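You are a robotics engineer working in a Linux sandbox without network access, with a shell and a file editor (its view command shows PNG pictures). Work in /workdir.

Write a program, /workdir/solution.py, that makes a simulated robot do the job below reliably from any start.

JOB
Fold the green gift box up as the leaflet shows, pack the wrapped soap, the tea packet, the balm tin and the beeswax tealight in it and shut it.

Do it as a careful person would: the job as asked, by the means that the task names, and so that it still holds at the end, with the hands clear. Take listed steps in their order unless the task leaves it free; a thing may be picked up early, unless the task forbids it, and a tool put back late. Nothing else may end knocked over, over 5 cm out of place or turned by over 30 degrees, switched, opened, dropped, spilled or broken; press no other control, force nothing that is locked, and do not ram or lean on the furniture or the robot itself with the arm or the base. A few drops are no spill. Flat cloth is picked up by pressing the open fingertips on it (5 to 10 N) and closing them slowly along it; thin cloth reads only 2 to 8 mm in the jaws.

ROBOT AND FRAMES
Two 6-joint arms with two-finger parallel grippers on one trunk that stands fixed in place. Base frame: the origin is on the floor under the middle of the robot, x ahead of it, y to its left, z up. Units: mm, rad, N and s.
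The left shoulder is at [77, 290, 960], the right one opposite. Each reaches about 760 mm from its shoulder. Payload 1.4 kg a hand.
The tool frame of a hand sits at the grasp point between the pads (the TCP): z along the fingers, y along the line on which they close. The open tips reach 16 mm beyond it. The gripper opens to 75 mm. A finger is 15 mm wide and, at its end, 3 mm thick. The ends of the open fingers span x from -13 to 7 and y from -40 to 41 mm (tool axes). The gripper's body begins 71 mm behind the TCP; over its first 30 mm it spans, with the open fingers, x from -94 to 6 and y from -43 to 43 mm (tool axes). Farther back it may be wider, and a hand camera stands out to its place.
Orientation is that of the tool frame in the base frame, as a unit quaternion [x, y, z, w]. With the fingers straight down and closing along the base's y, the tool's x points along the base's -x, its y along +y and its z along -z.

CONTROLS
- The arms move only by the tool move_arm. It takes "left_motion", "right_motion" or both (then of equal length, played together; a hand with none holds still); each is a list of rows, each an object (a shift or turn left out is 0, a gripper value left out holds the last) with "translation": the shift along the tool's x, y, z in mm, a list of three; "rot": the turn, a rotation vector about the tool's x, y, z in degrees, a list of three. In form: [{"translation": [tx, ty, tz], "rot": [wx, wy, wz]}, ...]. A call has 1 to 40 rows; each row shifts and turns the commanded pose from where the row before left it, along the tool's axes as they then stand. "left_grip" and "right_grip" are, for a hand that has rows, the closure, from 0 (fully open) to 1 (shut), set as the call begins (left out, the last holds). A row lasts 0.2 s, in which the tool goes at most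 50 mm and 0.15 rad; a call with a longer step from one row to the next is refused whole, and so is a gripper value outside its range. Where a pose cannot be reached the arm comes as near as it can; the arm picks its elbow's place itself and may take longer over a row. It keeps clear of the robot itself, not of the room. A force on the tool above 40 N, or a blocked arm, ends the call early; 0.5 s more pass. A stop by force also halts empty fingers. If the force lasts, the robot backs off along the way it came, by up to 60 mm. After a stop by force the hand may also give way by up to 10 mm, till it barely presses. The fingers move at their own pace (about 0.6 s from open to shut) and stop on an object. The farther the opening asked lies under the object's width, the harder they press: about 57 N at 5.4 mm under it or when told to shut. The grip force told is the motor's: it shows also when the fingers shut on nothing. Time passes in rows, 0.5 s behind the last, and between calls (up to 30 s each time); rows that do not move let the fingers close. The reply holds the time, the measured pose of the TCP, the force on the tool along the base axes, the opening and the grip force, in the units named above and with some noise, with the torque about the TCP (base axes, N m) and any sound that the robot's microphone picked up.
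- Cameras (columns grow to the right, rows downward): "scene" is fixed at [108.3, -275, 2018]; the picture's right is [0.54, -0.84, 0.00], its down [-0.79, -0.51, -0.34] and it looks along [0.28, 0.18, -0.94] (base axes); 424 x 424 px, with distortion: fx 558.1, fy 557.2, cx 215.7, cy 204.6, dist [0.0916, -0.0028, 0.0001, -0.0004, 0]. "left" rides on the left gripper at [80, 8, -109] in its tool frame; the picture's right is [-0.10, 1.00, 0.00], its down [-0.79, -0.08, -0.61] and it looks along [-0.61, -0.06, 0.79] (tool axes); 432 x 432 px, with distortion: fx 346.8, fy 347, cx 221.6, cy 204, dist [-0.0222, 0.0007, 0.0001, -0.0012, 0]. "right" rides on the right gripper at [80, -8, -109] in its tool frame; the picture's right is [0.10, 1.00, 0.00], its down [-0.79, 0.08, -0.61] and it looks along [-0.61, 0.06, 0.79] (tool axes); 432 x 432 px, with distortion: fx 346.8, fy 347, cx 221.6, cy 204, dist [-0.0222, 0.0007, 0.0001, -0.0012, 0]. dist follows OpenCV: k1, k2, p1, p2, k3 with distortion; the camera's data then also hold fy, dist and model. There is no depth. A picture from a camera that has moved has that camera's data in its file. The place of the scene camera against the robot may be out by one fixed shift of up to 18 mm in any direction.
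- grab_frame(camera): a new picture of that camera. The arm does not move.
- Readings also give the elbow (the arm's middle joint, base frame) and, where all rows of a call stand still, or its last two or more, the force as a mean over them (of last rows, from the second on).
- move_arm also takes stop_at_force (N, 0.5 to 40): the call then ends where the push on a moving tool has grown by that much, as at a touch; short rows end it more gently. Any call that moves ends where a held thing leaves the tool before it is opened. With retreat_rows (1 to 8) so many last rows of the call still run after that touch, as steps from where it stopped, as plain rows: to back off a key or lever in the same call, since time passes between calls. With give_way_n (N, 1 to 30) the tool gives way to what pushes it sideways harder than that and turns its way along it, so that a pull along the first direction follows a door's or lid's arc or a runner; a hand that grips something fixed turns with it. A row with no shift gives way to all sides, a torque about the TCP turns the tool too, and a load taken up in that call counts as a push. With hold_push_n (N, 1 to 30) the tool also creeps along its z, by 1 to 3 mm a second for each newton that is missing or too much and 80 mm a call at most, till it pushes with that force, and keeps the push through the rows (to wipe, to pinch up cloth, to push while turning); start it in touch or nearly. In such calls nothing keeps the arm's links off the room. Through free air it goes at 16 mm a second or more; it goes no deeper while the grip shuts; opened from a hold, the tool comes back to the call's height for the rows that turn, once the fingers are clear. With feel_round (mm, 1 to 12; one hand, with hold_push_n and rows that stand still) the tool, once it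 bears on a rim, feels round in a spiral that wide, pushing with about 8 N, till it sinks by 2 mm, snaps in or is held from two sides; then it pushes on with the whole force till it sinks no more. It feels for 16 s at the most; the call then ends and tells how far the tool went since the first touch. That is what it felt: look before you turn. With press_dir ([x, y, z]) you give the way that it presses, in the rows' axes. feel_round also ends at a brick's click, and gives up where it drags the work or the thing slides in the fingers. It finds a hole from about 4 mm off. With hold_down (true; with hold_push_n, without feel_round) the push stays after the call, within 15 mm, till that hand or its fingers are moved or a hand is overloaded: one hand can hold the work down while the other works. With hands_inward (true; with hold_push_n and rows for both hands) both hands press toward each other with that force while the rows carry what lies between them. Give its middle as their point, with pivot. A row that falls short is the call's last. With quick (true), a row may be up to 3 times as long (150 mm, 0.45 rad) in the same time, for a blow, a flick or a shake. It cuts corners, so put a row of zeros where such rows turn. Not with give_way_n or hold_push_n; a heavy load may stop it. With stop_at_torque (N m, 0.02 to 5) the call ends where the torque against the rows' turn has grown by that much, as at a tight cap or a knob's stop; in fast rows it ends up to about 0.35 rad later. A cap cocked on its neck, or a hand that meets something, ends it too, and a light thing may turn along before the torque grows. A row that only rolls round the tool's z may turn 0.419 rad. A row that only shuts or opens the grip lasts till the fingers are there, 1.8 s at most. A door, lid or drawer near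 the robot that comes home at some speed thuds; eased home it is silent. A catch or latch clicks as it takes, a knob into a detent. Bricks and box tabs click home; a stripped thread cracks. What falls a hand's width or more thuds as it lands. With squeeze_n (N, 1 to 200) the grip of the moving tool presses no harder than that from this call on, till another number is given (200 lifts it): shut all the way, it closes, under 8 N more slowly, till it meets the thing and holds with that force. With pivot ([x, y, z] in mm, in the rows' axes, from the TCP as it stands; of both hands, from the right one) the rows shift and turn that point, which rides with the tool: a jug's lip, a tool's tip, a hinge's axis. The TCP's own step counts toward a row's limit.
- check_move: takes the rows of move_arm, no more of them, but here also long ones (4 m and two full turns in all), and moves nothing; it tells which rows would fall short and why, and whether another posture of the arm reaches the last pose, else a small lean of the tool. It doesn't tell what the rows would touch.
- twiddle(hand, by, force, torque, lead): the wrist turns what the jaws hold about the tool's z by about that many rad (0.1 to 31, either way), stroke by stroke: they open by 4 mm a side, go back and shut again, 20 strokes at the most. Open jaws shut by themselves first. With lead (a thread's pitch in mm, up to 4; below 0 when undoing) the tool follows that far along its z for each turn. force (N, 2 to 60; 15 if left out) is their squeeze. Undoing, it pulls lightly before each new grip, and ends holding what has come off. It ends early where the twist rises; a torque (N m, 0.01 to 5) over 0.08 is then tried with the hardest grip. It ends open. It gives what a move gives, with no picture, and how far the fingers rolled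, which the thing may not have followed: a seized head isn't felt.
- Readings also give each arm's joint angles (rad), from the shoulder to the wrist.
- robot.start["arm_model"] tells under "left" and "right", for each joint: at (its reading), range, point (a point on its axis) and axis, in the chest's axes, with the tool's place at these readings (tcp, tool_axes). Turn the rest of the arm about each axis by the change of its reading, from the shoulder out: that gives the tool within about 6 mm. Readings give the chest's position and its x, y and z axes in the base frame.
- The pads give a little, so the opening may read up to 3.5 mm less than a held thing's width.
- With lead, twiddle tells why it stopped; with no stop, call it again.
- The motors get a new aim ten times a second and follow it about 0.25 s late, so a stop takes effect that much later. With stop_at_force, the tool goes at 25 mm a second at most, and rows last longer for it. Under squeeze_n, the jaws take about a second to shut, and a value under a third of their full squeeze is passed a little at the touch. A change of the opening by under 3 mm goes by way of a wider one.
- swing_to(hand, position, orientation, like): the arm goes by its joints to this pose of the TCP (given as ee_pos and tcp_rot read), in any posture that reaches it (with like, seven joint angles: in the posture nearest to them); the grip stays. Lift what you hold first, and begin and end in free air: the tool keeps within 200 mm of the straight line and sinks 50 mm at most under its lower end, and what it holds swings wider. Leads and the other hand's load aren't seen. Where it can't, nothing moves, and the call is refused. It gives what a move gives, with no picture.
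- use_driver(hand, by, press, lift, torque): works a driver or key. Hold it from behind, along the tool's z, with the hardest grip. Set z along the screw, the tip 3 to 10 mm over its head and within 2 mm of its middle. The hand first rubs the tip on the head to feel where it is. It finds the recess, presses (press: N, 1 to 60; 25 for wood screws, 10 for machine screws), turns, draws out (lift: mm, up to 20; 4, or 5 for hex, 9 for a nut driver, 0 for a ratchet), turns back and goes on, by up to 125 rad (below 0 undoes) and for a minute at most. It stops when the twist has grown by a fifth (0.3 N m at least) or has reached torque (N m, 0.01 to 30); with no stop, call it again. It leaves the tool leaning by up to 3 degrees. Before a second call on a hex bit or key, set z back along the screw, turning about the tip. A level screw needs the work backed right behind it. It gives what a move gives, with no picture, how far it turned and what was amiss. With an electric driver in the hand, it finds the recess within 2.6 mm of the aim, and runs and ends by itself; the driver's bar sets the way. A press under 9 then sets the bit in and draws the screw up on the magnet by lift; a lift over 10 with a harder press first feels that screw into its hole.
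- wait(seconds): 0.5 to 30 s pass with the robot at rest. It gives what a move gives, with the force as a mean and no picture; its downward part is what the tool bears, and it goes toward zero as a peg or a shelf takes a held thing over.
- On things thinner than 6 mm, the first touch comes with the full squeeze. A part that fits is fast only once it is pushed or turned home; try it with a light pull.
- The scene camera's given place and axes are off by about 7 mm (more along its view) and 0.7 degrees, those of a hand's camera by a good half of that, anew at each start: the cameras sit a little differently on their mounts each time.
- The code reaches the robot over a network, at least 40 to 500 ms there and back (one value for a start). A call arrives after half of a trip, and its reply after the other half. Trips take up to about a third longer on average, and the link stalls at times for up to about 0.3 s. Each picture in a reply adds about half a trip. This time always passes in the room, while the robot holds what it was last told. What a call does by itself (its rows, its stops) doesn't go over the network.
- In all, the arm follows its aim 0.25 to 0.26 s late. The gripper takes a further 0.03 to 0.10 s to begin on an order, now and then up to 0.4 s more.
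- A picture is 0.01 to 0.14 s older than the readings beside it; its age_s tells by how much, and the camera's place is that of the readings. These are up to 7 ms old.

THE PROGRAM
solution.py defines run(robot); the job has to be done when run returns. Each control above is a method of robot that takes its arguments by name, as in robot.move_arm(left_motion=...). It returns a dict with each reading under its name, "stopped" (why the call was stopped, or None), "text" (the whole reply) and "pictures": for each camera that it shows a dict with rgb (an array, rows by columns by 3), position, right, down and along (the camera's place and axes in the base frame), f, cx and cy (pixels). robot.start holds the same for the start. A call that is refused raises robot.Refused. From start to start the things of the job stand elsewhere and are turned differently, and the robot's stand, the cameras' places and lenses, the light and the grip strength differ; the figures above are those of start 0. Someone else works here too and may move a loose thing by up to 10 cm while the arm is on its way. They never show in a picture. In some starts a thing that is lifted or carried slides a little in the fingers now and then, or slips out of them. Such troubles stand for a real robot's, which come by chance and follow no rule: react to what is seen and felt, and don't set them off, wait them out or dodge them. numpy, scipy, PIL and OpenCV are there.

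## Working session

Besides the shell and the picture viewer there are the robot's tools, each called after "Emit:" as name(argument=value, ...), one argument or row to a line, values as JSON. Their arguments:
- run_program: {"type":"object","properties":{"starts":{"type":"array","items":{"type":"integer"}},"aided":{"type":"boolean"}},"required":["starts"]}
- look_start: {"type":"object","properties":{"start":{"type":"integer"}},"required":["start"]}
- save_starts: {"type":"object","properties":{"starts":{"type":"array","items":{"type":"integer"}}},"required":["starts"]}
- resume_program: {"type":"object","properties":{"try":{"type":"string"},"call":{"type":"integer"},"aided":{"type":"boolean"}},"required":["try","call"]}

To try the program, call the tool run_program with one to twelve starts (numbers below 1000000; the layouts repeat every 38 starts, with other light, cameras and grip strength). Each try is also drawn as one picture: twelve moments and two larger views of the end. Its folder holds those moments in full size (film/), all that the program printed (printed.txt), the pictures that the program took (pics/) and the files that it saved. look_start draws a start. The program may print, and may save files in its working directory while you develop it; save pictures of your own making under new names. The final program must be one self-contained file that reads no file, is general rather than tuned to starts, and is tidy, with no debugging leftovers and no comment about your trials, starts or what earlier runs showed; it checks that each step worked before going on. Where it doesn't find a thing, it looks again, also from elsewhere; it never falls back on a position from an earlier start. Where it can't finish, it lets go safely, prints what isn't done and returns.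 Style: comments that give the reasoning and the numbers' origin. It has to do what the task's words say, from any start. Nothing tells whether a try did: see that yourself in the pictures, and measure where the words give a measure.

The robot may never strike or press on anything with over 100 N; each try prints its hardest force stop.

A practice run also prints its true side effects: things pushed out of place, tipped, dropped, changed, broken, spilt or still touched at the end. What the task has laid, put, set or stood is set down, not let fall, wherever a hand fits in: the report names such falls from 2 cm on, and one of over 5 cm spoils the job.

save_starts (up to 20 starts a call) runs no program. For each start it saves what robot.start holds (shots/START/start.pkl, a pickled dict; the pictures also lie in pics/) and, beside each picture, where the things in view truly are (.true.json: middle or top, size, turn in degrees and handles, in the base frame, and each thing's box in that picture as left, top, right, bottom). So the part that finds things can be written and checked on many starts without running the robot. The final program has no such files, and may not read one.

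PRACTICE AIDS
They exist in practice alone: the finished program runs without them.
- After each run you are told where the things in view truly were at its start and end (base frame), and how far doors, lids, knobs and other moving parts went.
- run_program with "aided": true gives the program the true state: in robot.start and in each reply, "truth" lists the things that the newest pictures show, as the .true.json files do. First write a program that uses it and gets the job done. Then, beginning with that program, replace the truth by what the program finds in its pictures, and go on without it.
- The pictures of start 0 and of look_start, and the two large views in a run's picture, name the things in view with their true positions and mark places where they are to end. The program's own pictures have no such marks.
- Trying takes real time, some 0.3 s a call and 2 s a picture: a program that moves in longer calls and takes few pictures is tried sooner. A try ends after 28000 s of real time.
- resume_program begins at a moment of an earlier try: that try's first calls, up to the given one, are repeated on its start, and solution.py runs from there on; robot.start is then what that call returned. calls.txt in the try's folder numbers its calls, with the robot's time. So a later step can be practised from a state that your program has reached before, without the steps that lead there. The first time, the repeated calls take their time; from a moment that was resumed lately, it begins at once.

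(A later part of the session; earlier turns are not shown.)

```bash
cd /workdir; cat src/c_box.py src/f_rig.py
```

```text
# ---------------------------------------------------------------- the box

CARD = 3.0  # thickness of the board


def mirrored(outline):
    return [(-x, y) for x, y in outline[::-1]]


def both_halves(half):
    return half + mirrored(half)


# The flat blank, measured in calibrated pictures: x across, y from the middle
# of the base toward the lid. Each panel has its parent, a point of its crease,
# the way out from that crease, and its outline.
PANELS = {
    'base': (None, None, None, both_halves([(86.4, -69), (86.4, 69)])),
    'front': ('base', (0, -69), (0, -1), both_halves([(88.4, -119), (88.4, -69)])),
    'top': ('front', (0, -119), (0, -1), both_halves([(84.4, -124.8), (84.4, -119)])),
    'inner': ('top', (0, -124.8), (0, -1), both_halves([(81.4, -173.3), (84.4, -124.8)])),
    'back': ('base', (0, 69), (0, 1), both_halves([(87.2, 69), (87.2, 118)])),
    'lid': ('back', (0, 118), (0, 1), both_halves([(83.5, 118), (83.5, 246)])),
    'flap': ('lid', (0, 246), (0, 1), both_halves([(78.3, 246), (66.3, 287.6)])),
}
HALF_PANELS = {
    'side': ('base', (86.4, 0), (1, 0), [(86.4, -66.3), (136.3, -66.3), (136.3, 66.3), (86.4, 66.3)]),
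    'front ear': ('side', (86.4, -66.3), (0, -1),
                  [(90.8, -126.3), (124.6, -126.3), (134.4, -106), (134.4, -66.3), (90.8, -66.3)]),
    'back ear': ('side', (86.4, 66.3), (0, 1),
                 [(90.6, 66.3), (134.5, 66.3), (134.5, 101.8), (124.6, 122), (90.6, 122)]),
    'wing': ('lid', (82, 195), (1, 0),
             [(82, 123.9), (92, 126.6), (102, 133.7), (110, 144), (118, 157.3), (124, 169.8), (124, 223.8), (82, 240.7)]),
    'tab': ('inner', (48, -173.3), (0, -1), [(32, -176), (64, -176), (65.5, -173.3), (30.5, -173.3)]),
}
for _name, (_parent, _point, _out, _outline) in HALF_PANELS.items():
    for _mark, _sign in (('+', 1), ('-', -1)):
        PANELS[_name + _mark] = (_parent + _mark * (_parent in HALF_PANELS), (_point[0] * _sign, _point[1]),
                                 (_out[0] * _sign, _out[1]), _outline if _sign > 0 else mirrored(_outline))
NAMES = list(PANELS)
CREASES = [name for name in NAMES[1:] if not name.startswith('tab')]
SLOT = (29.5, 66.5, -65, -60.4)  # |x| and y of the two slots in the base


def family(name):
    """A panel and all that hang on it."""
    return [name] + [kin for child in NAMES if PANELS[child][0] == name for kin in family(child)]


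class Plate:
    """A panel as a convex solid, with points along its rim and over its face."""

    def __init__(self, name):
        outline = PANELS[name][3]
        corners = np.c_[outline, np.zeros(len(outline))]
        sides = np.roll(corners, -1, 0) - corners
        outward = unit(np.cross(sides, EZ))
        self.corners = corners
        self.normals = np.vstack([EZ, -EZ, outward])
        self.offsets = np.r_[CARD, 0, (outward * corners).sum(1)]
        # Faces and creases are green; cut edges show the brown core.
        creases = [PANELS[kin][1:3] for kin in CREASES if name in (kin, PANELS[kin][0])]
        self.green = np.array([True, True] + [any(abs((point - corner) @ way) < 2 and abs(way @ out) > 0.999 for point, out in creases)
                                              for corner, way in zip(corners[:, :2], outward[:, :2])])
        counts = (np.linalg.norm(sides, axis=1) // 5).astype(int)
        self.rim = np.vstack([c + s * (np.arange(n)[:, None] + 0.5) / max(n, 1) for c, s, n in zip(corners, sides, counts)])
        self.rim_way = np.repeat(unit(sides), counts, 0)
        low, high = corners.min(0), corners.max(0)
        grid = np.array(list(product(np.arange(low[0], high[0], 16), np.arange(low[1], high[1], 16), [0])))
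        grid = grid[(grid @ outward.T < self.offsets[2:] - 4).all(1)]
        self.cloud = np.vstack([corners, self.rim[::2], grid]) + EZ * CARD / 2

    def hit(self, origin, rays):
        """Where rays (in the blank's frame) first meet the plate, and whether it is green there."""
        speed = self.normals @ rays.T
        with np.errstate(divide='ignore', invalid='ignore'):
            depth = (self.offsets - self.normals @ origin)[:, None].astype(np.float32) / speed
        entries = np.where(speed < 0, depth, 0)
        enter, leave = entries.max(0), np.where(speed > 0, depth, np.inf).min(0)
        return np.where((enter < leave) & (enter > 0), enter, np.inf), entries[self.green].max(0) >= enter


PLATES = {name: Plate(name) for name in NAMES}


class Box:
    """Place and heading of the base on the table, and each crease's angle from flat."""

    def __init__(self, place, yaw, angles=None):
        self.p, self.yaw, self.axes = np.array([*place, TABLE][:3], float), yaw, spin(yaw)
        self.angles = {name: float((angles or {}).get(name, 0)) for name in NAMES}
        self.frames = {'base': (self.axes, self.p)}

    def bent(self, angles):
        return Box(self.p, self.yaw, {**self.angles, **angles})

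    def bend(self, name):
        """A crease's angle; the two creases at the wall's top count as one."""
        return self.angles[name] + self.angles['inner'] * (name == 'top')

    def at(self, *local):
        return self.p + self.axes @ local

    def local(self, points):
        return (points - self.p) @ self.axes

    def frame(self, name):
        """Axes and origin that take the flat blank's coordinates to the room, for one panel."""
        if name not in self.frames:
            parent, point, out, _ = PANELS[name]
            axes, origin = self.frame(parent)
            point = np.array([*point, CARD / 2])
            fold = turn(cross([*out, 0], EZ) * self.angles[name] * DEG)
            self.frames[name] = axes @ fold, origin + axes @ (point - fold @ point)
        return self.frames[name]

    def on(self, name, points):
        axes, origin = self.frame(name)
        return np.asarray(points, float) @ axes.T + origin

    def crease(self, name):
        """A point of the crease, the way out from it with the panel unfolded, and the axis of the fold."""
        parent, point, out, _ = PANELS[name]
        axes = self.frame(parent)[0]
        return self.on(parent, [*point, CARD / 2]), axes @ [*out, 0], axes @ cross([*out, 0], EZ)

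    def cloud(self, without=()):
        return np.vstack([self.on(name, PLATES[name].cloud) for name in NAMES if name not in without])

    def cast(self, origin, rays, names=NAMES):
        """For each ray: depth of the nearest panel, its index (-1 for none), and whether it shows green."""
        depth = np.full(len(rays), np.inf)
        index, green = np.full(len(rays), -1), np.zeros(len(rays), bool)
        for name in names:
            axes, shift = self.frame(name)
            start, ways = (origin - shift) @ axes, rays @ axes
            near, face = PLATES[name].hit(start, ways)
            first = np.nonzero(near < depth)[0]
            depth[first], index[first], green[first] = near[first], NAMES.index(name), face[first]
            if name == 'base':
                x, y, _ = (start + ways[first] * near[first, None]).T
                green[first] &= ~((np.abs(x) > SLOT[0]) & (np.abs(x) < SLOT[1]) & (y > SLOT[2]) & (y < SLOT[3]))
        return depth, index, green

    def corners(self, names=NAMES):
        return np.vstack([self.on(name, PLATES[name].corners) for name in names])

    def rims(self, names):
        """Points on the rims of both faces of some panels, the rims' directions, and the panels' indices."""
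        parts = [(self.on(name, plate.rim + EZ * z), plate.rim_way @ self.frame(name)[0].T, [k] * len(plate.rim))
                 for k, (name, plate) in enumerate(PLATES.items()) if name in names for z in (0, CARD)]
        return [np.concatenate(part) for part in zip(*parts)]


# What follows once the inner wall's tabs are in their slots. Most of it is then hidden.
LOCKED = {'side+': 89, 'side-': 89, 'front ear+': 90, 'front ear-': 90, 'front': 89, 'top': 88, 'inner': 92}


def is_locked(box):
    return all(box.angles[name] == angle for name, angle in LOCKED.items())


# ---------------------------------------------------------------- moving

JAWS = 75.0  # the gripper's widest opening
ROOM_FRAME = Box(ZERO, 0)


def pointing_down(lean, toward=0, roll=0):
    """Tool axes with the fingers down, and then swung out by lean toward a heading."""
    return spin(toward) @ turn(EY * (180 - lean) * DEG) @ spin(roll)


HOME = {hand: Pose([290, 330 * SIDE[hand], 960], pointing_down(5), ZERO) for hand in HANDS}
ASIDE = {hand: Pose([240, 520 * SIDE[hand], 1000], pointing_down(5), ZERO) for hand in HANDS}  # lets the other arm reach across


def from_stand(points):
    """Distance to the robot's stand, which fills x < 165, |y| < 420, z < 860, and to the shoulders' posts on it."""
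    x, y, z = points[..., 0], np.abs(points[..., 1]), points[..., 2]
    return np.minimum(np.linalg.norm(np.maximum([x - 165, y - 420, z - 860], 0), axis=0),
                      np.linalg.norm([x - 65, y - 300, np.maximum(z - 1000, 0)], axis=0) - 50)


def gift_gaps(balls, gift):
    return (gift.distance(balls[..., :3]) - balls[..., 3] - 3).min(-1)


class Rig:
    """The robot, and what is known of the things before it."""

    def __init__(self, robot):
        self.robot, self.reply = robot, robot.start
        self.arms = {hand: Arm(hand, robot.start) for hand in HANDS}
        self.cameras = {hand: Camera(self.arms[hand], robot.start['pictures'][hand]) for hand in HANDS}
        self.room, self.box, self.gifts = Room(), None, {}
        self.tried = Counter()  # how often each step, and each way of doing one, has been tried
        self.expected = {}  # the angles that the step at hand should leave
        self.clicks = 0  # how many have been heard

    def read(self, reply):
        self.reply = reply
        self.clicks += str(reply.get('heard')).count('click')
        for arm in self.arms.values():
            arm.read(reply)

    def run(self, targets, openings=None, **options):
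        """Play joint targets on one arm or both; the shorter list waits at its end."""
        count, hitches = max(map(len, targets.values())), 0
        paths = {hand: path + path[-1:] * (count - len(path)) for hand, path in targets.items()}
        grips = {hand + '_grip': 1 - width / JAWS for hand, width in (openings or {}).items()}
        for hand in openings or {}:
            self.arms[hand].pinching = False
        while any(paths.values()):
            idle = {hand: np.r_[arm.aim, arm.lead] for hand, arm in self.arms.items() if hand not in paths and arm.lead.any()}
            rows = {hand + '_motion': self.arms[hand].rows(path[:40]) for hand, path in paths.items()}
            try:
                self.read(self.robot.move_arm(**rows, **grips, **options))
            except self.robot.Refused as refusal:
                self.recover_commands(paths)
                raise Trouble(refusal) from None
            stop = self.reply['stopped']
            grips = grips if stop else {}
            hitch = re.search(r'row (\d+)', stop) if stop else re.search(r'out of reach.*?row (\d+)', self.reply['text'])
            done = min(int(hitch[1]), 40, max(map(len, paths.values()))) - 1 if hitch else 0 if stop else 40
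            paths = {hand: path[done:] for hand, path in paths.items()}
            hitches += bool(stop or hitch)
            if stop:
                for arm in self.arms.values():
                    arm.forget_command(arm.trim * ('blocked' not in stop))
                if hitches > 2 or not self.is_harmless(stop, paths):
                    raise Stopped(stop.split(';')[0])
                # A stop takes the push off both hands; build it up again, and go on.
                paths.update({hand: [target] * len(next(iter(paths.values()))) for hand, target in idle.items()})
                paths = {hand: [path[0] * np.repeat([1, share], 6) for share in (0, 0.3, 0.6, 0.85)] + path
                         for hand, path in paths.items()}
            elif hitch:
                self.recover_commands(paths)
                if hitches > 2:
                    raise CutShort('the robot cut a move short')

    def is_harmless(self, stop, paths):
        """Whether a stop came of a tap on the table, of stiff card at the goal, or of card passing between open jaws."""
        if 'held thing' in stop:
            return not any(arm.pinching for arm in self.arms.values())
        return all(np.linalg.norm(forward(hand, path[0][:6])[0] - self.arms[hand].read_p) < 14 for hand, path in paths.items())

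    def recover_commands(self, hands):
        """Rows that were cut short leave the command unknown; a swing to where the hand is sets it anew."""
        for hand in hands:
            self.arms[hand].forget_command(self.arms[hand].trim)
            try:
                self.read(self.robot.swing_to(hand=hand, position=self.reply[hand + '_ee_pos'],
                                              orientation=self.reply[hand + '_tcp_rot'],
                                              like=self.reply[hand + '_joint angles']))
            except self.robot.Refused:
                pass

    def snap(self, hand):
        picture = self.robot.grab_frame(camera=hand)['pictures'][hand]
        view = View(self.cameras[hand], picture, self.arms[OTHER[hand]].balls_now())
        view.mask(self.gifts.values())
        return view

    def clearance(self, balls, gifts, cloud=None):
        """Room to spare (mm) between an arm and all but the other arm, for one set of balls or an array of sets.

        The stand and the mapped things are given 12 mm. Table and box count only when the box's cloud is given.
        """
        balls = np.delete(balls, np.s_[UPPER:UPPER + 5], -2)
        centres, radii = balls[..., :3], balls[..., 3]
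        gaps = np.minimum(from_stand(centres), self.room.distance(centres)) - 12
        gaps[..., MOTOR] = np.minimum(gaps[..., MOTOR], centres[..., MOTOR, 2] - TABLE - 55)  # above the box's walls
        if cloud is not None:
            gaps = np.min([gaps, centres[..., 2] - TABLE - 3, cloud.query(centres, distance_upper_bound=90)[0] - 2], 0)
        return np.min([(gaps - radii).min(-1)] + [gift_gaps(balls, gift) for gift in gifts], 0)

    def route(self, hand, goal, opening, other=None):
        """Targets that take a hand to a pose through free air, and its balls along them.

        If the other arm's balls are given, the way leads round those too.
        """
        arm = self.arms[hand]
        cloud = self.box and cKDTree(self.box.cloud())
        start, end, home = arm.aim, arm.target(goal)[:6], arm.target(HOME[hand])[:6]

        def raised(q, lift, drawn_in=0):
            p, tool = arm.true(q)[:2]
            for back in drawn_in + np.array([0, 30, 60, 100, -50]):
                above, slack = arm.solve(p + EZ * lift + unit((arm.origin - p) * [1, 1, 0]) * back, tool)[:2]
                if slack > 0.08:
                    return above
            return q

        def balls_at(q):
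            p, tool, points, _ = arm.true(q)
            return np.vstack([arm.balls(p, tool, points, opening), np.c_[p + arm.load @ tool.T, [2] * len(arm.load)]])

        detours = [(30,), (70,), (140,), (220,), (50, 100), (110, 180)]
        best = (-np.inf,)
        for stops in ([], *([raised(start, *detour), raised(end, *detour)] for detour in detours),
                      [raised(start, 90), home, raised(end, 90)], [home]):
            corners = [start, *stops, end]
            path = [target for a, b in zip(corners, corners[1:]) for target in arm.joint_line(a, b)]
            joints = [start] + [target[:6] for target in path]
            balls = np.array([balls_at(start)] + [balls_at(q) for a, b in zip(joints, joints[1:]) for q in blend(a, b, 2)])
            gaps = self.clearance(balls, self.gifts.values(), cloud)
            if other is not None:
                gaps = np.minimum(gaps, [ball_gap(own, other) - 12 for own in balls])
            wanted = min(gaps[0], gaps[-1], 18) - 2
            if gaps.min() > best[0] + 2:
                best = gaps.min(), path, balls[::2]
            if gaps.min() >= wanted:
                break
        if best[0] < min(gaps[0], gaps[-1] * (other is None), 0) - 6:
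            raise Trouble('no free way for the %s hand' % hand)
        return best[1:]

    def travel(self, goals, openings=None, detour=True):
        """Take one hand or both to poses: at once if they keep clear of each other, else in turn."""
        openings = openings or {}
        widths = {hand: max(arm.opening, openings.get(hand, 0)) for hand, arm in self.arms.items()}
        now = {hand: arm.balls_now() for hand, arm in self.arms.items()}
        paths, balls = {}, {hand: [now[hand]] for hand in HANDS}

        def go(first):
            for hand in goals:
                self.arms[hand].trim[:] = 0
            self.run({hand: [np.r_[self.arms[hand].aim, np.zeros(6)]] * waits(hand, first) + path
                      for hand, path in paths.items()}, openings)

        def waits(hand, first):
            return len(paths[first]) if first and hand != first else 0

        for hand, goal in goals.items():
            paths[hand], balls[hand] = self.route(hand, goal, widths[hand])
        wanted = max(12, min(30, *(ball_gap(balls['left'][k], balls['right'][k]) - 3 for k in (0, -1))))
        for first in (None, *goals):
            moments = range(sum(map(len, paths.values())) + 1)
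            if all(ball_gap(*(balls[hand][np.clip(k - waits(hand, first), 0, len(balls[hand]) - 1)] for hand in HANDS))
                   >= wanted for k in moments):
                return go(first)
        for first in goals:
            try:
                paths[first], there = self.route(first, goals[first], widths[first], now[OTHER[first]])
                for second in goals.keys() - {first}:
                    paths[second] = self.route(second, goals[second], widths[second], there[-1])[0]
            except Trouble:
                continue
            return go(first)
        dbg('  travel by way of home', detour)  #DBG
        if not detour:
            raise Trouble("the hands are in each other's way")
        self.travel(HOME, detour=False)
        self.travel(goals, openings, detour=False)

    def let_go(self):
        """Ease the fingers open, and draw low hands back the way they point. One that holds the card down goes last."""
        low = [arm for arm in self.arms.values() if arm.where(TIP)[2] < TABLE + 130]
        for arm in sorted(low, key=lambda arm: -arm.opening - arm.where(TIP)[2]):
            hand, pose = Hand(self, arm.hand), arm.pose()
            hand.untrim()
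            with suppress(Trouble):  # a stop has taken the strain off as well
                hand.play([pose] * 3)
                # Springy card follows the jaws as they open.
                for _ in range(4 * (arm.opening > 1)):
                    hand.play([pose] * 3, min(arm.opening + 14, JAWS), squeeze_n=200)
                    if self.reply[arm.hand + '_grip_force'] < 0.6 or arm.opening > JAWS - 2:
                        break
            for way in (unit(EZ - pose.axes[:, 2]), EZ):
                with suppress(Trouble):
                    hand.play([arm.pose().moved(way * 70 * f) for f in blend(0, 1, 6)])
                    break


class Hand:
    """An arm that is given poses, and tells places, in the frame of the thing it works on."""

    def __init__(self, rig, name, frame=ROOM_FRAME):
        self.rig, self.name, self.arm, self.frame = rig, name, rig.arms[name], frame

    def target(self, pose):
        return self.arm.target(pose.within(self.frame))

    def where(self, point):
        return (self.arm.where(point) - self.frame.p) @ self.frame.axes

    def play(self, poses, opening=None, **options):
        play_together({self: poses}, None if opening is None else {self.name: opening}, **options)

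    def glide(self, goal, step=12):
        """Go to a pose in a straight line."""
        poses = self.arm.aimed_pose().line_to(goal.within(self.frame), step)
        self.rig.run({self.name: [self.arm.target(pose) for pose in poses]})

    def settle(self, goal, tolerance=1.5, tries=3):
        settle_together({self: goal}, tolerance, tries)

    def pinch(self, pose, force):
        """Shut the jaws on something with a force (N), and tell how thick it is."""
        self.play([pose] * 7, 0, squeeze_n=force)
        self.arm.pinching = True
        return self.arm.opening

    def sag(self, pose):
        """How far (mm) under a pose the hand sinks if nothing meets its push."""
        target = self.target(pose)
        return forward(self.name, target[:6])[0][2] - forward(self.name, target[:6] + target[6:])[0][2]

    def untrim(self):
        self.arm.trim[:] = 0


def play_together(poses, openings=None, **options):
    targets = {hand.name: [hand.target(pose) for pose in path] for hand, path in poses.items()}
    next(iter(poses)).rig.run(targets, openings, **options)


def settle_together(goals, tolerance, tries):
    """Friction leaves the joints short of their aim; nudge them until the fingertips are within tolerance (mm)."""
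    for _ in range(tries):
        moves = {}
        for hand, goal in goals.items():
            twisted = np.linalg.norm(turn_between(hand.arm.pose().axes, hand.frame.axes @ goal.axes)) > 0.015
            miss = hand.where(TIP) - goal.p - goal.axes @ TIP
            # Friction alone shows as up to about 8 N; beyond that the hand rests on something.
            resting = miss[2] > 0 and hand.arm.force[2] + sum(force[2] for _, force in goal.pushes) > 9
            if not resting and (twisted or np.linalg.norm(miss) > tolerance):
                hand.arm.correct(hand.target(goal))
                moves[hand] = [goal] * 2
        if not moves:
            return
        play_together(moves)
```

```bash
cd /workdir; cat src/h_plan.py src/l_job.py
```

```text
# ---------------------------------------------------------------- choosing how to do a step

AMPLE = 15.0  # mm of clearance beyond which more is no better
# A plan's score is the worth of its tightest clearance, less its costs. Above GOOD
# only the safety margins are touched; under WORST the hands would meet something.
GOOD, WORST = -9.0, -22.0
Plan = namedtuple('Plan', 'score hand way other_way balls')
NO_PLAN = Plan(-40.0, None, None, None, None)


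def worth(margin):
    """What a clearance counts for; eating into the safety margins counts three times."""
    return np.minimum(margin, AMPLE) + 2 * np.minimum(margin, 0)


class Part:
    """One hand's part in a step: the ways to do it, each with a cost and key poses in the box's frame.

    The hand is to keep clear of the cloud, and to be able to press down with `need` (N).
    """

    def __init__(self, ways, costs, keys, opening, cloud, need=None, shortlist=40):
        self.ways, self.costs, self.opening, self.shortlist = ways, np.array(costs), opening, shortlist
        self.p, self.axes = (np.array([[getattr(pose, field) for pose in row] for row in keys]) for field in ('p', 'axes'))
        self.need = None if need is None else np.broadcast_to(need, len(ways))
        balls = np.vstack([hand_balls('left', opening)[~ENDS], hand_balls('right', opening)[8]])
        centres = balls[:, :3] @ np.swapaxes(self.axes, -1, -2) + self.p[..., None, :]
        gaps = np.minimum(centres[..., 2] - 3, cKDTree(cloud).query(centres, distance_upper_bound=52)[0] - 2)
        self.margins = (gaps - balls[:, 3]).min((1, 2))

    def reach(self, rig, hand, boxes, ways):
        """Poses, joints, margins and costs of some ways with the box at these places, as far as the arm alone tells."""
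        p = np.concatenate([box.p + self.p[ways] @ box.axes.T for box in boxes], 1)
        axes = np.concatenate([box.axes @ self.axes[ways] for box in boxes], 1)
        _, slack, points, joint_axes = rig.arms[hand].solve(p, axes)
        margins, costs = np.minimum(self.margins[ways], (slack.min(1) - 0.08) * 120), self.costs[ways]
        if self.need is not None:
            tips = p + axes @ TIP
            margins = np.minimum(margins, rig.room.inside(tips).min(1) - 5)
            costs = costs + 40 * np.maximum(0, 1 - strongest_press(tips, points, joint_axes).min(1) / self.need[ways])
        return p, axes, points, margins, costs

    def rate(self, rig, hand, boxes, gifts):
        """The most promising ways, with their margins, costs and balls."""
        ways = np.nonzero(self.margins > -8)[0]
        p, axes, points, margins, costs = self.reach(rig, hand, boxes, ways)
        best = np.argsort(costs - worth(margins))
        best = best[margins[best] > -8][:self.shortlist]
        balls = rig.arms[hand].balls(p[best], axes[best], points[best], self.opening)
        margins = np.minimum(margins[best], rig.clearance(balls, gifts).min(1))
        if self.need is not None:  # a pressing hand's command lies lower, and nearer the stand
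            sunk = balls[..., :MOTOR + 1, :] - [10, 0, 40, 0]
            margins = np.minimum(margins, (from_stand(sunk[..., :3]) - sunk[..., 3] - 12).min((1, 2)))
        return [self.ways[k] for k in ways[best]], margins, costs[best], balls


def low_corner(axes):
    """x of that corner of a fingertip which meets a level surface first."""
    return -5 * np.clip(axes[2, 0] / 0.1, -1, 1)


# How a holding hand may lean, toward which heading, and rolled by how much.
STANCES = list(product((10, 18, 25, 32, 40, 48), range(0, 360, 30), (0, 45, -45, 90, -90)))
STANCE_AXES = [pointing_down(*stance) for stance in STANCES]


def holding(spots, cloud, shortlist=300):
    """The part of a hand that presses the card down, on one of some spots given as (need, x, y, z)."""
    ways = [(spot[1:], k) for spot in spots for k in range(len(STANCES))]
    needs = np.repeat([spot[0] for spot in spots], len(STANCES))
    costs = 0.05 * np.array([STANCES[k][0] for _, k in ways]) + 40 * np.maximum(0, 1 - Hold.FORCE / needs)
    keys = [[Pose((x, y, z + lift), STANCE_AXES[k]) for lift in (0, 50)] for (x, y, z), k in ways]
    return Part(ways, costs, keys, 0, cloud, np.minimum(needs, Hold.FORCE), shortlist)


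class Hold(Hand):
    """A hand that presses the card on the table with its shut fingertips."""

    FORCE = 20.0

    def __init__(self, rig, name, way):
        super().__init__(rig, name, rig.box)
        self.spot, self.axes, self.force = np.array(way[0], float), STANCE_AXES[way[1]], self.FORCE
        self.corner = np.array([low_corner(self.axes), 0, 16])

    def pose(self, height, share=0):
        return Pose(self.spot + EZ * height, self.axes, self.corner, -EZ * self.force * share)

    def landing(self):
        return [self.pose(height) for height in (38, 26, 16, 10, 6, 3, 0, -2)]

    def press(self):
        poses = self.landing()
        while True:
            try:
                return self.play(poses + [self.pose(0, share) for share in blend(0, 1, 5)])
            except Stopped:  # the arm counts as blocked a little sooner in some postures
                poses, self.force = [], 0.8 * self.force
                if self.force < 10:
                    raise

    def release(self):
        self.play([self.pose(0, share) for share in (0.6, 0.3, 0)] + [self.pose(height) for height in (10, 30, 50)])


class Step:
    """Something done to the box by a working hand, mostly with the other one's help.

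    A step is laid out in the box's own frame, so it can be tried for size wherever the box may stand.
    """

    help = None  # the other hand's part
    # Key poses of the helper and of the worker that must clear each other, and how far the former is sunk.
    meetings = ((0, slice(None), 0), (0, slice(None), 40), (1, 0, 0))
    footing = ()  # places that must have the table under them

    def __init__(self, box, name):
        self.box, self.name, self.label = Box(ZERO, 0, box.angles), name, (type(self).__name__, name)

    def mismatch(self, way, other_ways):
        """Cost of combining a way with each of the helper's."""
        return 0

    def stands(self, rig, box):
        return all(rig.room.inside(box.at(*point)) > 0 for point in self.footing)

    def plan(self, rig, boxes, gifts, floor=NO_PLAN.score):
        """The best pair of ways above a floor, with the box at these places. Ways tried before count less."""
        best = NO_PLAN._replace(score=floor)
        for hand in HANDS * self.stands(rig, boxes[0]):
            ways, margins, costs, balls = self.work.rate(rig, hand, boxes, gifts)
            costs = costs + [5 * rig.tried[self.label, hand, way] for way in ways]
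            helper = None
            for k in np.argsort(costs - worth(margins)):
                if worth(margins[k]) - costs[k] <= best.score:
                    break
                if not self.help:
                    best = Plan(worth(margins[k]) - costs[k], hand, ways[k], None, balls[k])
                    break
                helper = helper or self.help.rate(rig, OTHER[hand], boxes, gifts)
                other_ways, other_margins, other_costs, other_balls = helper
                if not other_ways:
                    break
                cost = costs[k] + other_costs + self.mismatch(ways[k], other_ways)
                margin = np.minimum(other_margins, margins[k])
                order = np.argsort(cost - worth(margin))
                for some in np.split(order, range(20, len(order), 20)):
                    if worth(margin[some[0]]) - cost[some[0]] <= best.score:
                        break
                    # The robot judges arms by their commands, and a pressing hand's lies some 40 mm lower.
                    gaps = [self.gaps(other_balls[some, theirs] - [0, 0, sunk, 0], balls[k, own]) - 12
                            for theirs, own, sunk in self.meetings]
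                    scores = worth(np.minimum(margin[some], np.min(gaps, 0))) - cost[some]
                    if scores.max() > best.score:
                        j = some[scores.argmax()]
                        best = Plan(scores.max(), hand, ways[k], other_ways[j], np.vstack([balls[k], other_balls[j]]))
        return best if best.hand else NO_PLAN

    @staticmethod
    def gaps(sets, balls):
        """Gap between some balls and each of several sets. Neighbours overlap, so the outermost will do."""
        sets, balls = sets[..., OUTERMOST, :], balls[..., OUTERMOST, :].reshape(-1, 4)
        nearest = (cdist(sets[..., :3].reshape(-1, 3), balls[:, :3]) - balls[:, 3]).min(1)
        return (nearest.reshape(len(sets), -1) - sets[..., 3]).min(1)

    def take_up(self, rig, plan, hover, opening):
        """Bring the hands over their places, look once more, and have the helper hold the card down."""
        other = OTHER[plan.hand]
        waiting = Hold(rig, other, plan.other_way).pose(50).within(rig.box) if self.help else ASIDE[other]
        rig.travel({plan.hand: hover.within(rig.box), other: waiting}, {plan.hand: opening, other: 0})
        confirm_box(rig, plan.hand)
        hold = self.help and Hold(rig, other, plan.other_way)
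        if hold:
            hold.press()
        return Hand(rig, plan.hand, rig.box), hold

# ---------------------------------------------------------------- the job

MOST_TRIES = 6


def next_fold(box, tried):
    """The leaflet's next step that the box still needs before it is packed, or None."""
    def tries(name):
        return tried['Overfold', name] + tried['FoldEar', name]

    def short(name, wanted, enough):
        return box.bend(name) < (wanted if tries(name) < 2 else enough)

    def farther(name, angle):
        return angle + 4 * min(tries(name), 2)

    def stand(name, angle):
        """A flat panel is first levered open, so that a fingertip can get under it."""
        if box.bend(name) < 9 and tried['Lever', name] < 3 + tries(name):
            return Lever(box, name)
        return Overfold(box, name, farther(name, angle))

    if box.angles['front'] < 25:
        for mark in '+-':
            # A side cannot go past the upright once its ears are in.
            if max(box.angles['front ear' + mark], box.angles['back ear' + mark]) < 35 and short('side' + mark, 75, 68):
                return stand('side' + mark, 154)
        for ear in ('front ear+', 'front ear-'):
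            # Left a little short of square, they hug the front wall, and so keep out from under the inner wall.
            if short(ear, 62, 55):
                return FoldEar(box, ear, farther(ear, 131))
    for ear in ('back ear+', 'back ear-'):
        if box.angles['back'] < 25 and short(ear, 85, 76):
            return FoldEar(box, ear, farther(ear, 165))
    if not is_locked(box):
        if box.angles['front'] < 25 and short('top', 70, 55):
            return Overfold(box, 'top', farther('top', 155))
        return Overfold(box, 'front', farther('front', 90)) if box.angles['front'] < 35 else RollIn(box)
    if box.angles['back'] < 25:
        for wing in ('wing+', 'wing-'):
            if short(wing, 84, 78):
                return stand(wing, 158)
        if short('flap', 48, 42):
            return stand('flap', 108)
    return StandBack(box) if box.angles['back'] < 33 else None


def steps_from(step):
    """A step and those that should follow it."""
    steps, box, tried = [step], step.box, Counter()
    while not isinstance(steps[-1], Shut) and len(steps) < 24:
        box = box.bent(steps[-1].result)
        tried[steps[-1].label] = 2
        steps.append(next_fold(box, tried) or Shut(box))
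    return steps


def make_room(rig, step):
    """Plan a step; if it does not fit, move the gifts that are in its way, or the box."""
    for shifts in range(3):
        plan = step.plan(rig, [rig.box], loose_gifts(rig))
        dbg('plan', *step.label, '%.0f' % plan.score, plan[1:4])  #DBG
        if plan.score > GOOD:
            break
        free = step.plan(rig, [rig.box], [])
        if free.score <= GOOD and shifts < 2:
            place, score = best_place(rig, steps_from(step), max(free.score + 3, WORST))
            if score > free.score:
                shift_box(rig, place)
                free = step.plan(rig, [rig.box], [])
        for gift in loose_gifts(rig):
            if free.hand and gift_gaps(free.balls, gift).min() < 3:
                park(rig, gift.name, free.balls[free.balls[..., 2] - free.balls[..., 3] < TABLE + 40][:, :3])
    else:
        plan = step.plan(rig, [rig.box], loose_gifts(rig))
    if plan.score < WORST:
        raise Trouble('there is no room for the hands at the ' + step.name)
    return plan


def work(rig, step):
    """Do a step, and see what came of it."""
    if rig.tried[step.label] >= MOST_TRIES:
        raise GiveUp('the %s does not stay folded' % step.name)
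    plan = make_room(rig, step)
    rig.tried.update([step.label, (step.label, plan.hand, plan.way)])
    rig.expected = step.result
    step.perform(rig, plan)
    check_box(rig)


def pack(rig, name):
    carry = plan_packing(rig, rig.gifts[name])
    dbg('pack', name, '%.0f' % carry.score)  #DBG
    rig.tried[name] += 1
    if rig.tried[name] > MOST_TRIES:
        raise GiveUp('the %s does not get into the box' % name)
    if carry.score > GOOD or carry.score > WORST and rig.tried[name] > 2:
        carry_gift(rig, carry)
    else:
        park(rig, name, np.zeros((0, 3)), to_pack=True)


def is_shut(box):
    return box.angles['back'] > 84 and box.angles['back'] + box.angles['lid'] > 175 and box.angles['flap'] > 75


def advance(rig):
    """Do the next thing that the job needs. False when there is none."""
    dbg_save(rig)  #DBG
    if is_shut(rig.box):
        return False
    fold = next_fold(rig.box, rig.tried)
    waiting = [name for name in BERTHS if not is_packed(rig, rig.gifts[name])]
    if fold:
        work(rig, fold)
    elif waiting:
        pack(rig, waiting[0])
    else:
        work(rig, Shut(rig.box))
    return True


def recover(rig):
    """Get the hands clear, and find out how things now stand."""
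    rig.let_go()
    check_box(rig)
    for name in GIFT_SHAPES:
        if name not in rig.gifts:
            seek_gift(rig, name)


def do_job(rig):
    mishaps, shaken = 0, False
    while True:
        try:
            if shaken:
                recover(rig)
            shaken = False
            if not advance(rig):
                return
        except Trouble as trouble:
            print('Trouble:', trouble)
            mishaps, shaken = mishaps + 1, True
            if mishaps > 12:
                raise GiveUp(trouble) from None


def run(robot):
    rig = Rig(robot)
    try:
        get_bearings(rig)
        do_job(rig)
        print('The box is folded, packed and shut.')
    except (Trouble, GiveUp) as reason:
        print('Not done:', reason)
        rig.let_go()
    try:
        rig.travel(HOME)
    except Trouble as trouble:
        print('The hands stay where they are:', trouble)
```

```bash
cd /workdir; sed -n 1,300p src/i_fold.py
```

```text
# ---------------------------------------------------------------- folding

# A crease that has been bent to an angle springs back to 0.62 of what lay beyond 13 degrees.
# So each panel is folded well past the upright, and then stands by itself.
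def rest_angle(bent_to):
    return 0.62 * (bent_to - 13)


# For each kind of panel: its length from the crease, the moment at which that
# crease yields (N mm), and where along the crease a hand may work.
FOLDS = {'side': (49.6, 170, (0, -35, 35)), 'wing': (42, 150, (0, -15, 15)), 'flap': (41.5, 200, (0, -35, 35)),
         'top': (55.3, 220, (0,)), 'front': (50.5, 230, (0,))}
FLIPS = (1, -1)  # the two ways round that the hand can be


def straddle(out, flip, lean, tilt):
    """Fingers down and closing along `out`; lean turns the tool about that line, tilt lifts the outer finger."""
    upright = np.column_stack([cross(EZ, flip * out), flip * out, -EZ])
    return turn(cross(out, EZ) * tilt * DEG) @ turn(out * lean * DEG) @ upright


def hold_spots(box, name):
    """Where the card can be held down while a panel is worked, as (need, x, y, z).

    The need (N) keeps the box from sliding, at a friction of 0.5, and from lifting behind the finger.
    """
    if name.startswith('wing'):
        spots = [(18, -32 * PANELS[name][2][0], y) for y in (140, 165, 195, 225)]
    elif name == 'flap':
        spots = [(16, x, y) for x in (-35, 0, 35) for y in (130, 150, 170)]
    elif name.startswith('side'):
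        spots = [(18, x, y) for x in (-45, 0, 45) for y in (-50, 0, 50)] + [(23, 0, 95), (23, 0, -95)]
    elif name == 'top':
        spots = [(15, 0, 0), (15, 0, 25), (18, 0, 95), (20, 0, 140)]
    elif name == 'front':
        spots = [(15, x, y) for x in (-35, 0, 35) for y in (-10, 5, 20)]
    elif name == 'inner':
        spots = [(14, 0, 30), (18, 0, 95), (19, 0, 110)]
    elif name == 'back':
        spots = [(1100 / (69 + y), x, y) for x in (-20, 0, 20) for y in (-20, -5, 10)]
    elif is_locked(box):
        return [(10, x, -65, 53) for x in (-50, 0, 50)] + [(10, x, -20, CARD) for x in (-40, 40)]
    else:
        spots = [(10, 0, y) for y in (10, 95, -95, 170, 220)]
    return [(*spot, CARD) for spot in spots if lies_flat(box, spot[2])]


def lies_flat(box, y):
    """Whether the card's middle strip lies on the table at y."""
    return all(box.angles[name] < 6 for name, beyond in (('front', y < -69), ('back', y > 69), ('lid', y > 118)) if beyond)


class PanelStep(Step):
    """A step that turns a panel about a crease that lies on the table."""

    def __init__(self, box, name):
        super().__init__(box, name)
        self.length, self.moment, self.spots = FOLDS[name.rstrip('+-')]
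        self.crease, self.out, self.along = self.box.crease(name)
        self.start = self.box.bend(name)

    def axes_and_corner(self, flip, lean, tilt):
        return straddle(self.out, flip, lean, tilt), low_corner(straddle(self.out, flip, lean, 0))


class Lever(PanelStep):
    """Lever a flat panel up with one hand: one fingertip pins the card, the other grips the panel's edge and rises."""

    def __init__(self, box, name):
        super().__init__(box, name)
        self.opening, play = (75, 4.5) if self.length > 45 else (70, 6.5)
        self.pin = self.crease * [1, 1, 0] - self.out * (self.opening + 1.5 - self.length * cos(self.start) - play)
        self.result = {name: 17}
        self.footing = [self.pin]
        # The hand's tilt in each stroke. Two take a panel far enough for a fingertip to fit under it.
        self.tops = (22, 28)
        ways = list(product(self.spots, FLIPS, (0, 15, -15, 25, -25, 35, -35)))
        keys = [[self.pose(way, 0), self.pose(way, self.tops[-1], opening=62), self.pose(way, 0, 50)] for way in ways]
        self.work = Part(ways, [0.1 * abs(lean) + 0.05 * abs(spot) for spot, _, lean in ways], keys, 70,
                         self.box.cloud([name]), need=24)

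    def pose(self, way, tilt, height=0, force=0, opening=None):
        spot, flip, lean = way
        axes, corner = self.axes_and_corner(flip, lean, tilt)
        point = [corner, -flip * ((opening or self.opening) / 2 + 1.5), 16]
        return Pose(self.pin + self.along * spot + EZ * (CARD + height), axes, point, -EZ * force)

    def perform(self, rig, plan):
        way = plan.way
        level = -np.arcsin(CARD / self.opening) / DEG - 0.3  # both tips down: one on the card, one on the table
        hand, _ = self.take_up(rig, plan, self.pose(way, level, 50), self.opening)
        hand.glide(self.pose(way, level, 8))
        hand.settle(self.pose(way, level, 6))
        state = (level, 24, self.opening)  # tilt, force, opening
        hand.play([self.pose(way, level, height) for height in (4, 2, 0, -2, -3)]
                  + [self.pose(way, level, 0, 24 * share) for share in (0.25, 0.5, 0.75, 1, 1)])

        def rock(tilt, force=24, opening=None, grip=None, pace=3, **options):
            nonlocal state
            goal = (tilt, force, opening or hand.arm.opening)
            steps = blend(state, goal, int(max(3, abs(tilt - state[0]) / pace)))
            hand.play([self.pose(way, tilt, 0, force, opening) for tilt, force, opening in steps], grip, **options)
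            state = goal
            dbg_at(rig, 'rock %.0f op %.1f pin %s' % (tilt, hand.arm.opening, hand.where(self.pose(way, 0, opening=hand.arm.opening).point) - self.pose(way, 0).place), self.name)  #DBG

        # Take the weight off the outer finger, or friction keeps it from closing.
        for _ in range(4):
            pin = self.pose(way, level).point + [0, way[1] * 1.5, 0]
            lever = hand.arm.where(ZERO) - hand.arm.where(pin)
            if (hand.arm.torque + cross(lever, hand.arm.force) / 1000) @ rig.box.axes @ self.along < 0.6:
                break
            level += 0.5
            rock(level)
        for stroke, top in enumerate(self.tops, 1):
            rock(level, opening=hand.arm.opening - 6, grip=0, squeeze_n=13)
            rock(level)
            rock(top)
            slipped = hand.arm.opening < self.length - 6
            state = (top, 24, hand.arm.opening)
            rock(top, opening=self.opening, grip=self.opening, squeeze_n=200)
            if slipped or stroke == len(self.tops):
                break
            rock(level, 20, pace=4)
            crept = hand.where(self.pose(way, level).point) - self.pose(way, level).place
            self.pin = self.pin + 0.7 * crept * [1, 1, 0]
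        hand.play([self.pose(way, top, 0, 24 * share) for share in (0.6, 0.3, 0)]
                  + [self.pose(way, top, height) for height in (10, 30, 50, 70)])


class Overfold(PanelStep):
    """Push a panel up and over with the shut fingertips, while the other hand holds the card down."""

    def __init__(self, box, name, end):
        super().__init__(box, name)
        self.end, self.flat = end, self.start < 7
        self.depth = min(11 if self.start < 45 else 17, self.length * sin(self.start) - 1)  # of the fingertips below the panel's edge
        self.before = self.tip(self.start, self.depth) + [14, 1]
        kin = ['front', 'top', 'inner', 'tab+', 'tab-'] if name in ('top', 'front') else [name]
        self.result = {name: rest_angle(end)}
        if name == 'top':
            self.result = {'front': box.angles['front'], 'top': rest_angle(end)}
        elif name == 'front':
            self.result['top'] = 72
        elif name.startswith('side'):  # its ears catch on the base as it goes over
            self.result.update({ear + name[-1]: box.angles[ear + name[-1]] or -15 for ear in ('front ear', 'back ear')})
        if self.start < 20:
            self.footing = [self.crease + self.out * (self.length + 20) + self.along * spot for spot in self.spots]
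        angles = [self.start, max(self.start, 60), min(100, end), end]
        ways = list(product(self.spots, FLIPS, (0, 15, -15, 30, -30), (-10, -3, 4, 10) if self.flat else (-20, -10, -3, 6)))
        places = [self.before + [0, 50], self.before] + [self.tip(angle, self.depth) for angle in angles[1:]]
        # Fingertips that lean in over a flat panel tend to ride up its edge.
        costs = [0.04 * abs(spot) + 0.1 * abs(lean) + 0.2 * abs(tilt + 5) + 6 * (self.flat and tilt < -3) for spot, _, lean, tilt in ways]
        self.work = Part(ways, costs, [[self.pose(way, place) for place in places] for way in ways], 0, self.box.cloud(kin), shortlist=60)
        self.help = holding(hold_spots(box, name), np.vstack([self.box.bent({name: angle}).cloud() for angle in angles]))

    def tip(self, angle, depth):
        """Where the fingertips are, out from the crease and above it, with the panel at an angle."""
        if angle <= 90:
            return np.array([self.length * cos(angle) + 1, self.length * sin(angle) - depth])
        return (self.length - max(11, depth - (angle - 90) / 8)) * np.array([cos(angle - 2.5), sin(angle - 2.5)])

    def pose(self, way, place, force=ZERO):
        spot, flip, lean, tilt = way
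        axes, corner = self.axes_and_corner(flip, lean, tilt)
        return Pose(self.crease + self.along * spot + self.out * place[0] + EZ * place[1], axes, [corner, -2 * flip, 16], force)

    def slant(self, way, spots):
        """How far the line from a hold to the panel's edge runs askew."""
        line = self.crease + self.along * way[0] + self.out * self.length - spots
        return line @ self.along / (line @ self.out)

    def mismatch(self, way, other_ways):
        # The box swivels about a hold that is out of line with the push.
        return 60 * np.maximum(0, np.abs(self.slant(way, np.array([spot for spot, _ in other_ways]))) - 0.12)

    def perform(self, rig, plan):
        way, start, depth = plan.way, self.start, self.depth
        lift = self.moment / self.length
        outward = self.out + self.along * self.slant(way, np.array(plan.other_way[0]))

        def radial(angle):
            return outward * cos(angle) + EZ * sin(angle)

        hand, hold = self.take_up(rig, plan, self.pose(way, self.before + [0, 50]), 0)
        hand.glide(self.pose(way, self.before + [0, 4]))
        hand.settle(self.pose(way, self.before + [0, 3]), 2.5)
        if self.flat:
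            if not any(self.raise_edge(hand, way, radial) for _ in range(3)):
                raise Trouble('the fingers slip off the edge of the ' + self.name)
            start, depth = 13, self.length * sin(13) - 1

        def along_panel(angle):
            """While the panel is low, only a push toward its crease keeps the fingertips under it."""
            return 4.5 * np.clip((85 - angle) / 45, 0, 1)

        def push(angle):
            # The crease is a spring until it is back where it was bent to before.
            force = radial(angle + 90) * lift * min(1, (angle - start) / (0.6 * start + 10)) - radial(angle) * along_panel(angle)
            return self.pose(way, self.tip(angle, depth), force)

        hand.glide(self.pose(way, self.tip(start, depth)), 5)
        poses = [self.pose(way, self.tip(start, depth), -self.out * along_panel(start) * share) for share in (0.3, 0.7, 1, 1)]
        angle = start
        for goal in sorted({min(goal, self.end) for goal in (65, 100, 130, 180) if goal > start}):
            hand.play(poses + [push(a) for a in blend(angle, goal, int((goal - angle) / 7) + 1)])
            angle, poses = goal, []
            if angle > 70:
                hand.settle(push(angle), *((1.5, 3) if angle == self.end else (4, 1)))
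            dbg_at(rig, 'push %d %s' % (angle, hand.where(push(angle).point) - push(angle).place), self.name)  #DBG
        # Follow the panel back as it springs, so that it does not flick the box about.
        hand.untrim()
        rest = self.tip(angle - 70, depth)
        hand.play([self.pose(way, self.tip(angle - back, depth), radial(angle - back + 90) * lift * max(0, 1 - back / 50))
                   for back in range(5, 70, 10)] + [self.pose(way, rest + step) for step in ([10, 8], [18, 25], [24, 45])])
        hold.release()

    def raise_edge(self, hand, way, radial):
        """Press on a flat panel's edge, and take it up by friction until it stays open enough to get under."""
        length, top = self.length, 62 if self.name == 'top' else 40
        lift = self.moment / length
        squeeze = max(6.5, lift / 0.7 + 1)  # the pads hold on card at a friction of about 0.8

        def tip():
            offset = hand.where(self.pose(way, ZERO).point) - self.crease
            return np.array([offset @ self.out, offset[2]])

        def lifting(angle, share=1):
            force = radial(angle + 90) * lift * min(1, angle / (top - 15)) - radial(angle) * (squeeze + 0.5 * (angle < 8))
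            return self.pose(way, self.tip(angle, 1.5) + felt, force * share)

        # The fingertip slides in along the table, so part of the push goes into friction at first.
        approach = ((8, 0.15), (5, 0.4), (2, 0.6), (1, 0.8), (1, 1), (1, 1), (1, 1))
        hand.play([self.pose(way, [length + 10, z]) for z in (1, -1, -3)]
                  + [self.pose(way, [length + gap, -1.5], -EZ * 3 - radial(0) * (squeeze + 0.5) * share) for gap, share in approach])
        felt = np.array([np.clip(tip()[0] - length - 1, -5, 3), 0])  # where the edge truly is
        for angles in ((0, 3, 6, 10, 14, 18, 22, 22), [*range(26, top + 1, 4), top]):
            hand.play([lifting(angle) for angle in angles])
            angle = angles[-1]
            # Without the edge to stop it, the push carries the fingertip 15 mm and more toward the crease.
            held = np.linalg.norm(tip() - felt) > length - 8
            dbg_at(hand.rig, 'edge %.1f lifted %s %s' % (felt[0], tip() - felt, held), 'front', 'top', 'inner', self.name)  #DBG
            if not held:
                break
        edge = self.tip(angle, 1.5)
        away = self.pose(way, edge + [22, 3])
        hand.play([lifting(angle, share) for share in (0.6, 0.3, 0)]
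                  + [self.pose(way, edge + [10, 3]), away] + away.line_to(self.pose(way, [length + 12, 3]), 10))
        hand.settle(self.pose(way, [length + 12, 2]), 2)
        return held


class FoldEar(Step):
    """Pinch an ear of a standing side from above, and swing it in about its upright crease."""

    def __init__(self, box, name, end):
        super().__init__(box, name)
        self.side, self.start, self.end = PANELS[name][0], box.angles[name], end
        self.result = {self.side: box.angles[self.side], name: rest_angle(end - 3)}
        angles = np.linspace(self.start, end, 6)
        ways = list(product(FLIPS, (0, 12, 24, 36, -12, -24), (-45, -10, 10, 25)))
        keys = [[self.pose(way, self.start, 50), *(self.pose(way, angle) for angle in angles), self.pose(way, 85, 50)] for way in ways]
        # Jaws that come down askew of the ear are apt to land on it.
        costs = [0.1 * abs(lean) + np.interp(ahead - self.start, (0, 35, 70), (0, 3, 18)) for _, lean, ahead in ways]
        self.work = Part(ways, costs, keys, 20, self.box.cloud([name]))
        self.help = holding(hold_spots(box, name), np.vstack([self.box.bent({name: angle}).cloud() for angle in angles]))

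    def pose(self, way, angle, back=0):
        """lean is within the ear's plane; to spare the wrist's range, the hand may begin turned ahead of the ear."""
        flip, lean, ahead = way
        up, out = EX * PANELS[self.side][2][0], EY * PANELS[self.name][2][1]
        axes, origin = self.box.bent({self.side: 88, self.name: angle}).frame(self.name)
        fingers, across = -(up * cos(lean) + out * sin(lean)), flip * (out * cos(lean) - up * sin(lean))
        tool = spin(up[0] * out[1] * max(ahead - angle, 0)) @ axes @ np.column_stack([across, cross(fingers, across), fingers])
        pinch = up * 116 + out * (111 if flip > 0 else 102) + EZ * CARD / 2
        return Pose(origin + axes @ pinch - tool[:, 2] * back, tool)

    def perform(self, rig, plan):
        way, angle = plan.way, self.start
        hand, hold = self.take_up(rig, plan, self.pose(way, angle, 50), 45 + 0.4 * max(way[2] - angle, 0))
        hand.settle(self.pose(way, angle, 35), 3)
        hand.glide(self.pose(way, angle), 10)
        hand.settle(self.pose(way, angle), 2)
        if not 1 < hand.pinch(self.pose(way, angle), 40) < 6:
            raise Trouble('the %s is not in the fingers' % self.name)
        for goal in (45, 90, self.end):
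            if goal > angle + 10:
                hand.play([self.pose(way, a) for a in blend(angle, goal, int((goal - angle) / 6) + 1)])
                angle = goal
                hand.settle(self.pose(way, angle), 3, 2 if angle == self.end else 1)
        dbg_at(rig, 'swung', self.name, self.side)  #DBG
        hand.untrim()
        hand.play([self.pose(way, a) for a in np.arange(angle - 6, 87, -6)])
        hand.play([self.pose(way, 88, back) for back in (0, 0, 0, 10, 25, 45, 60)], 22, squeeze_n=200)
        hold.release()


class RollIn(PanelStep):
    """Stand the front wall up, roll the inner wall down over the ears, and squeeze its tabs into the slots.
```

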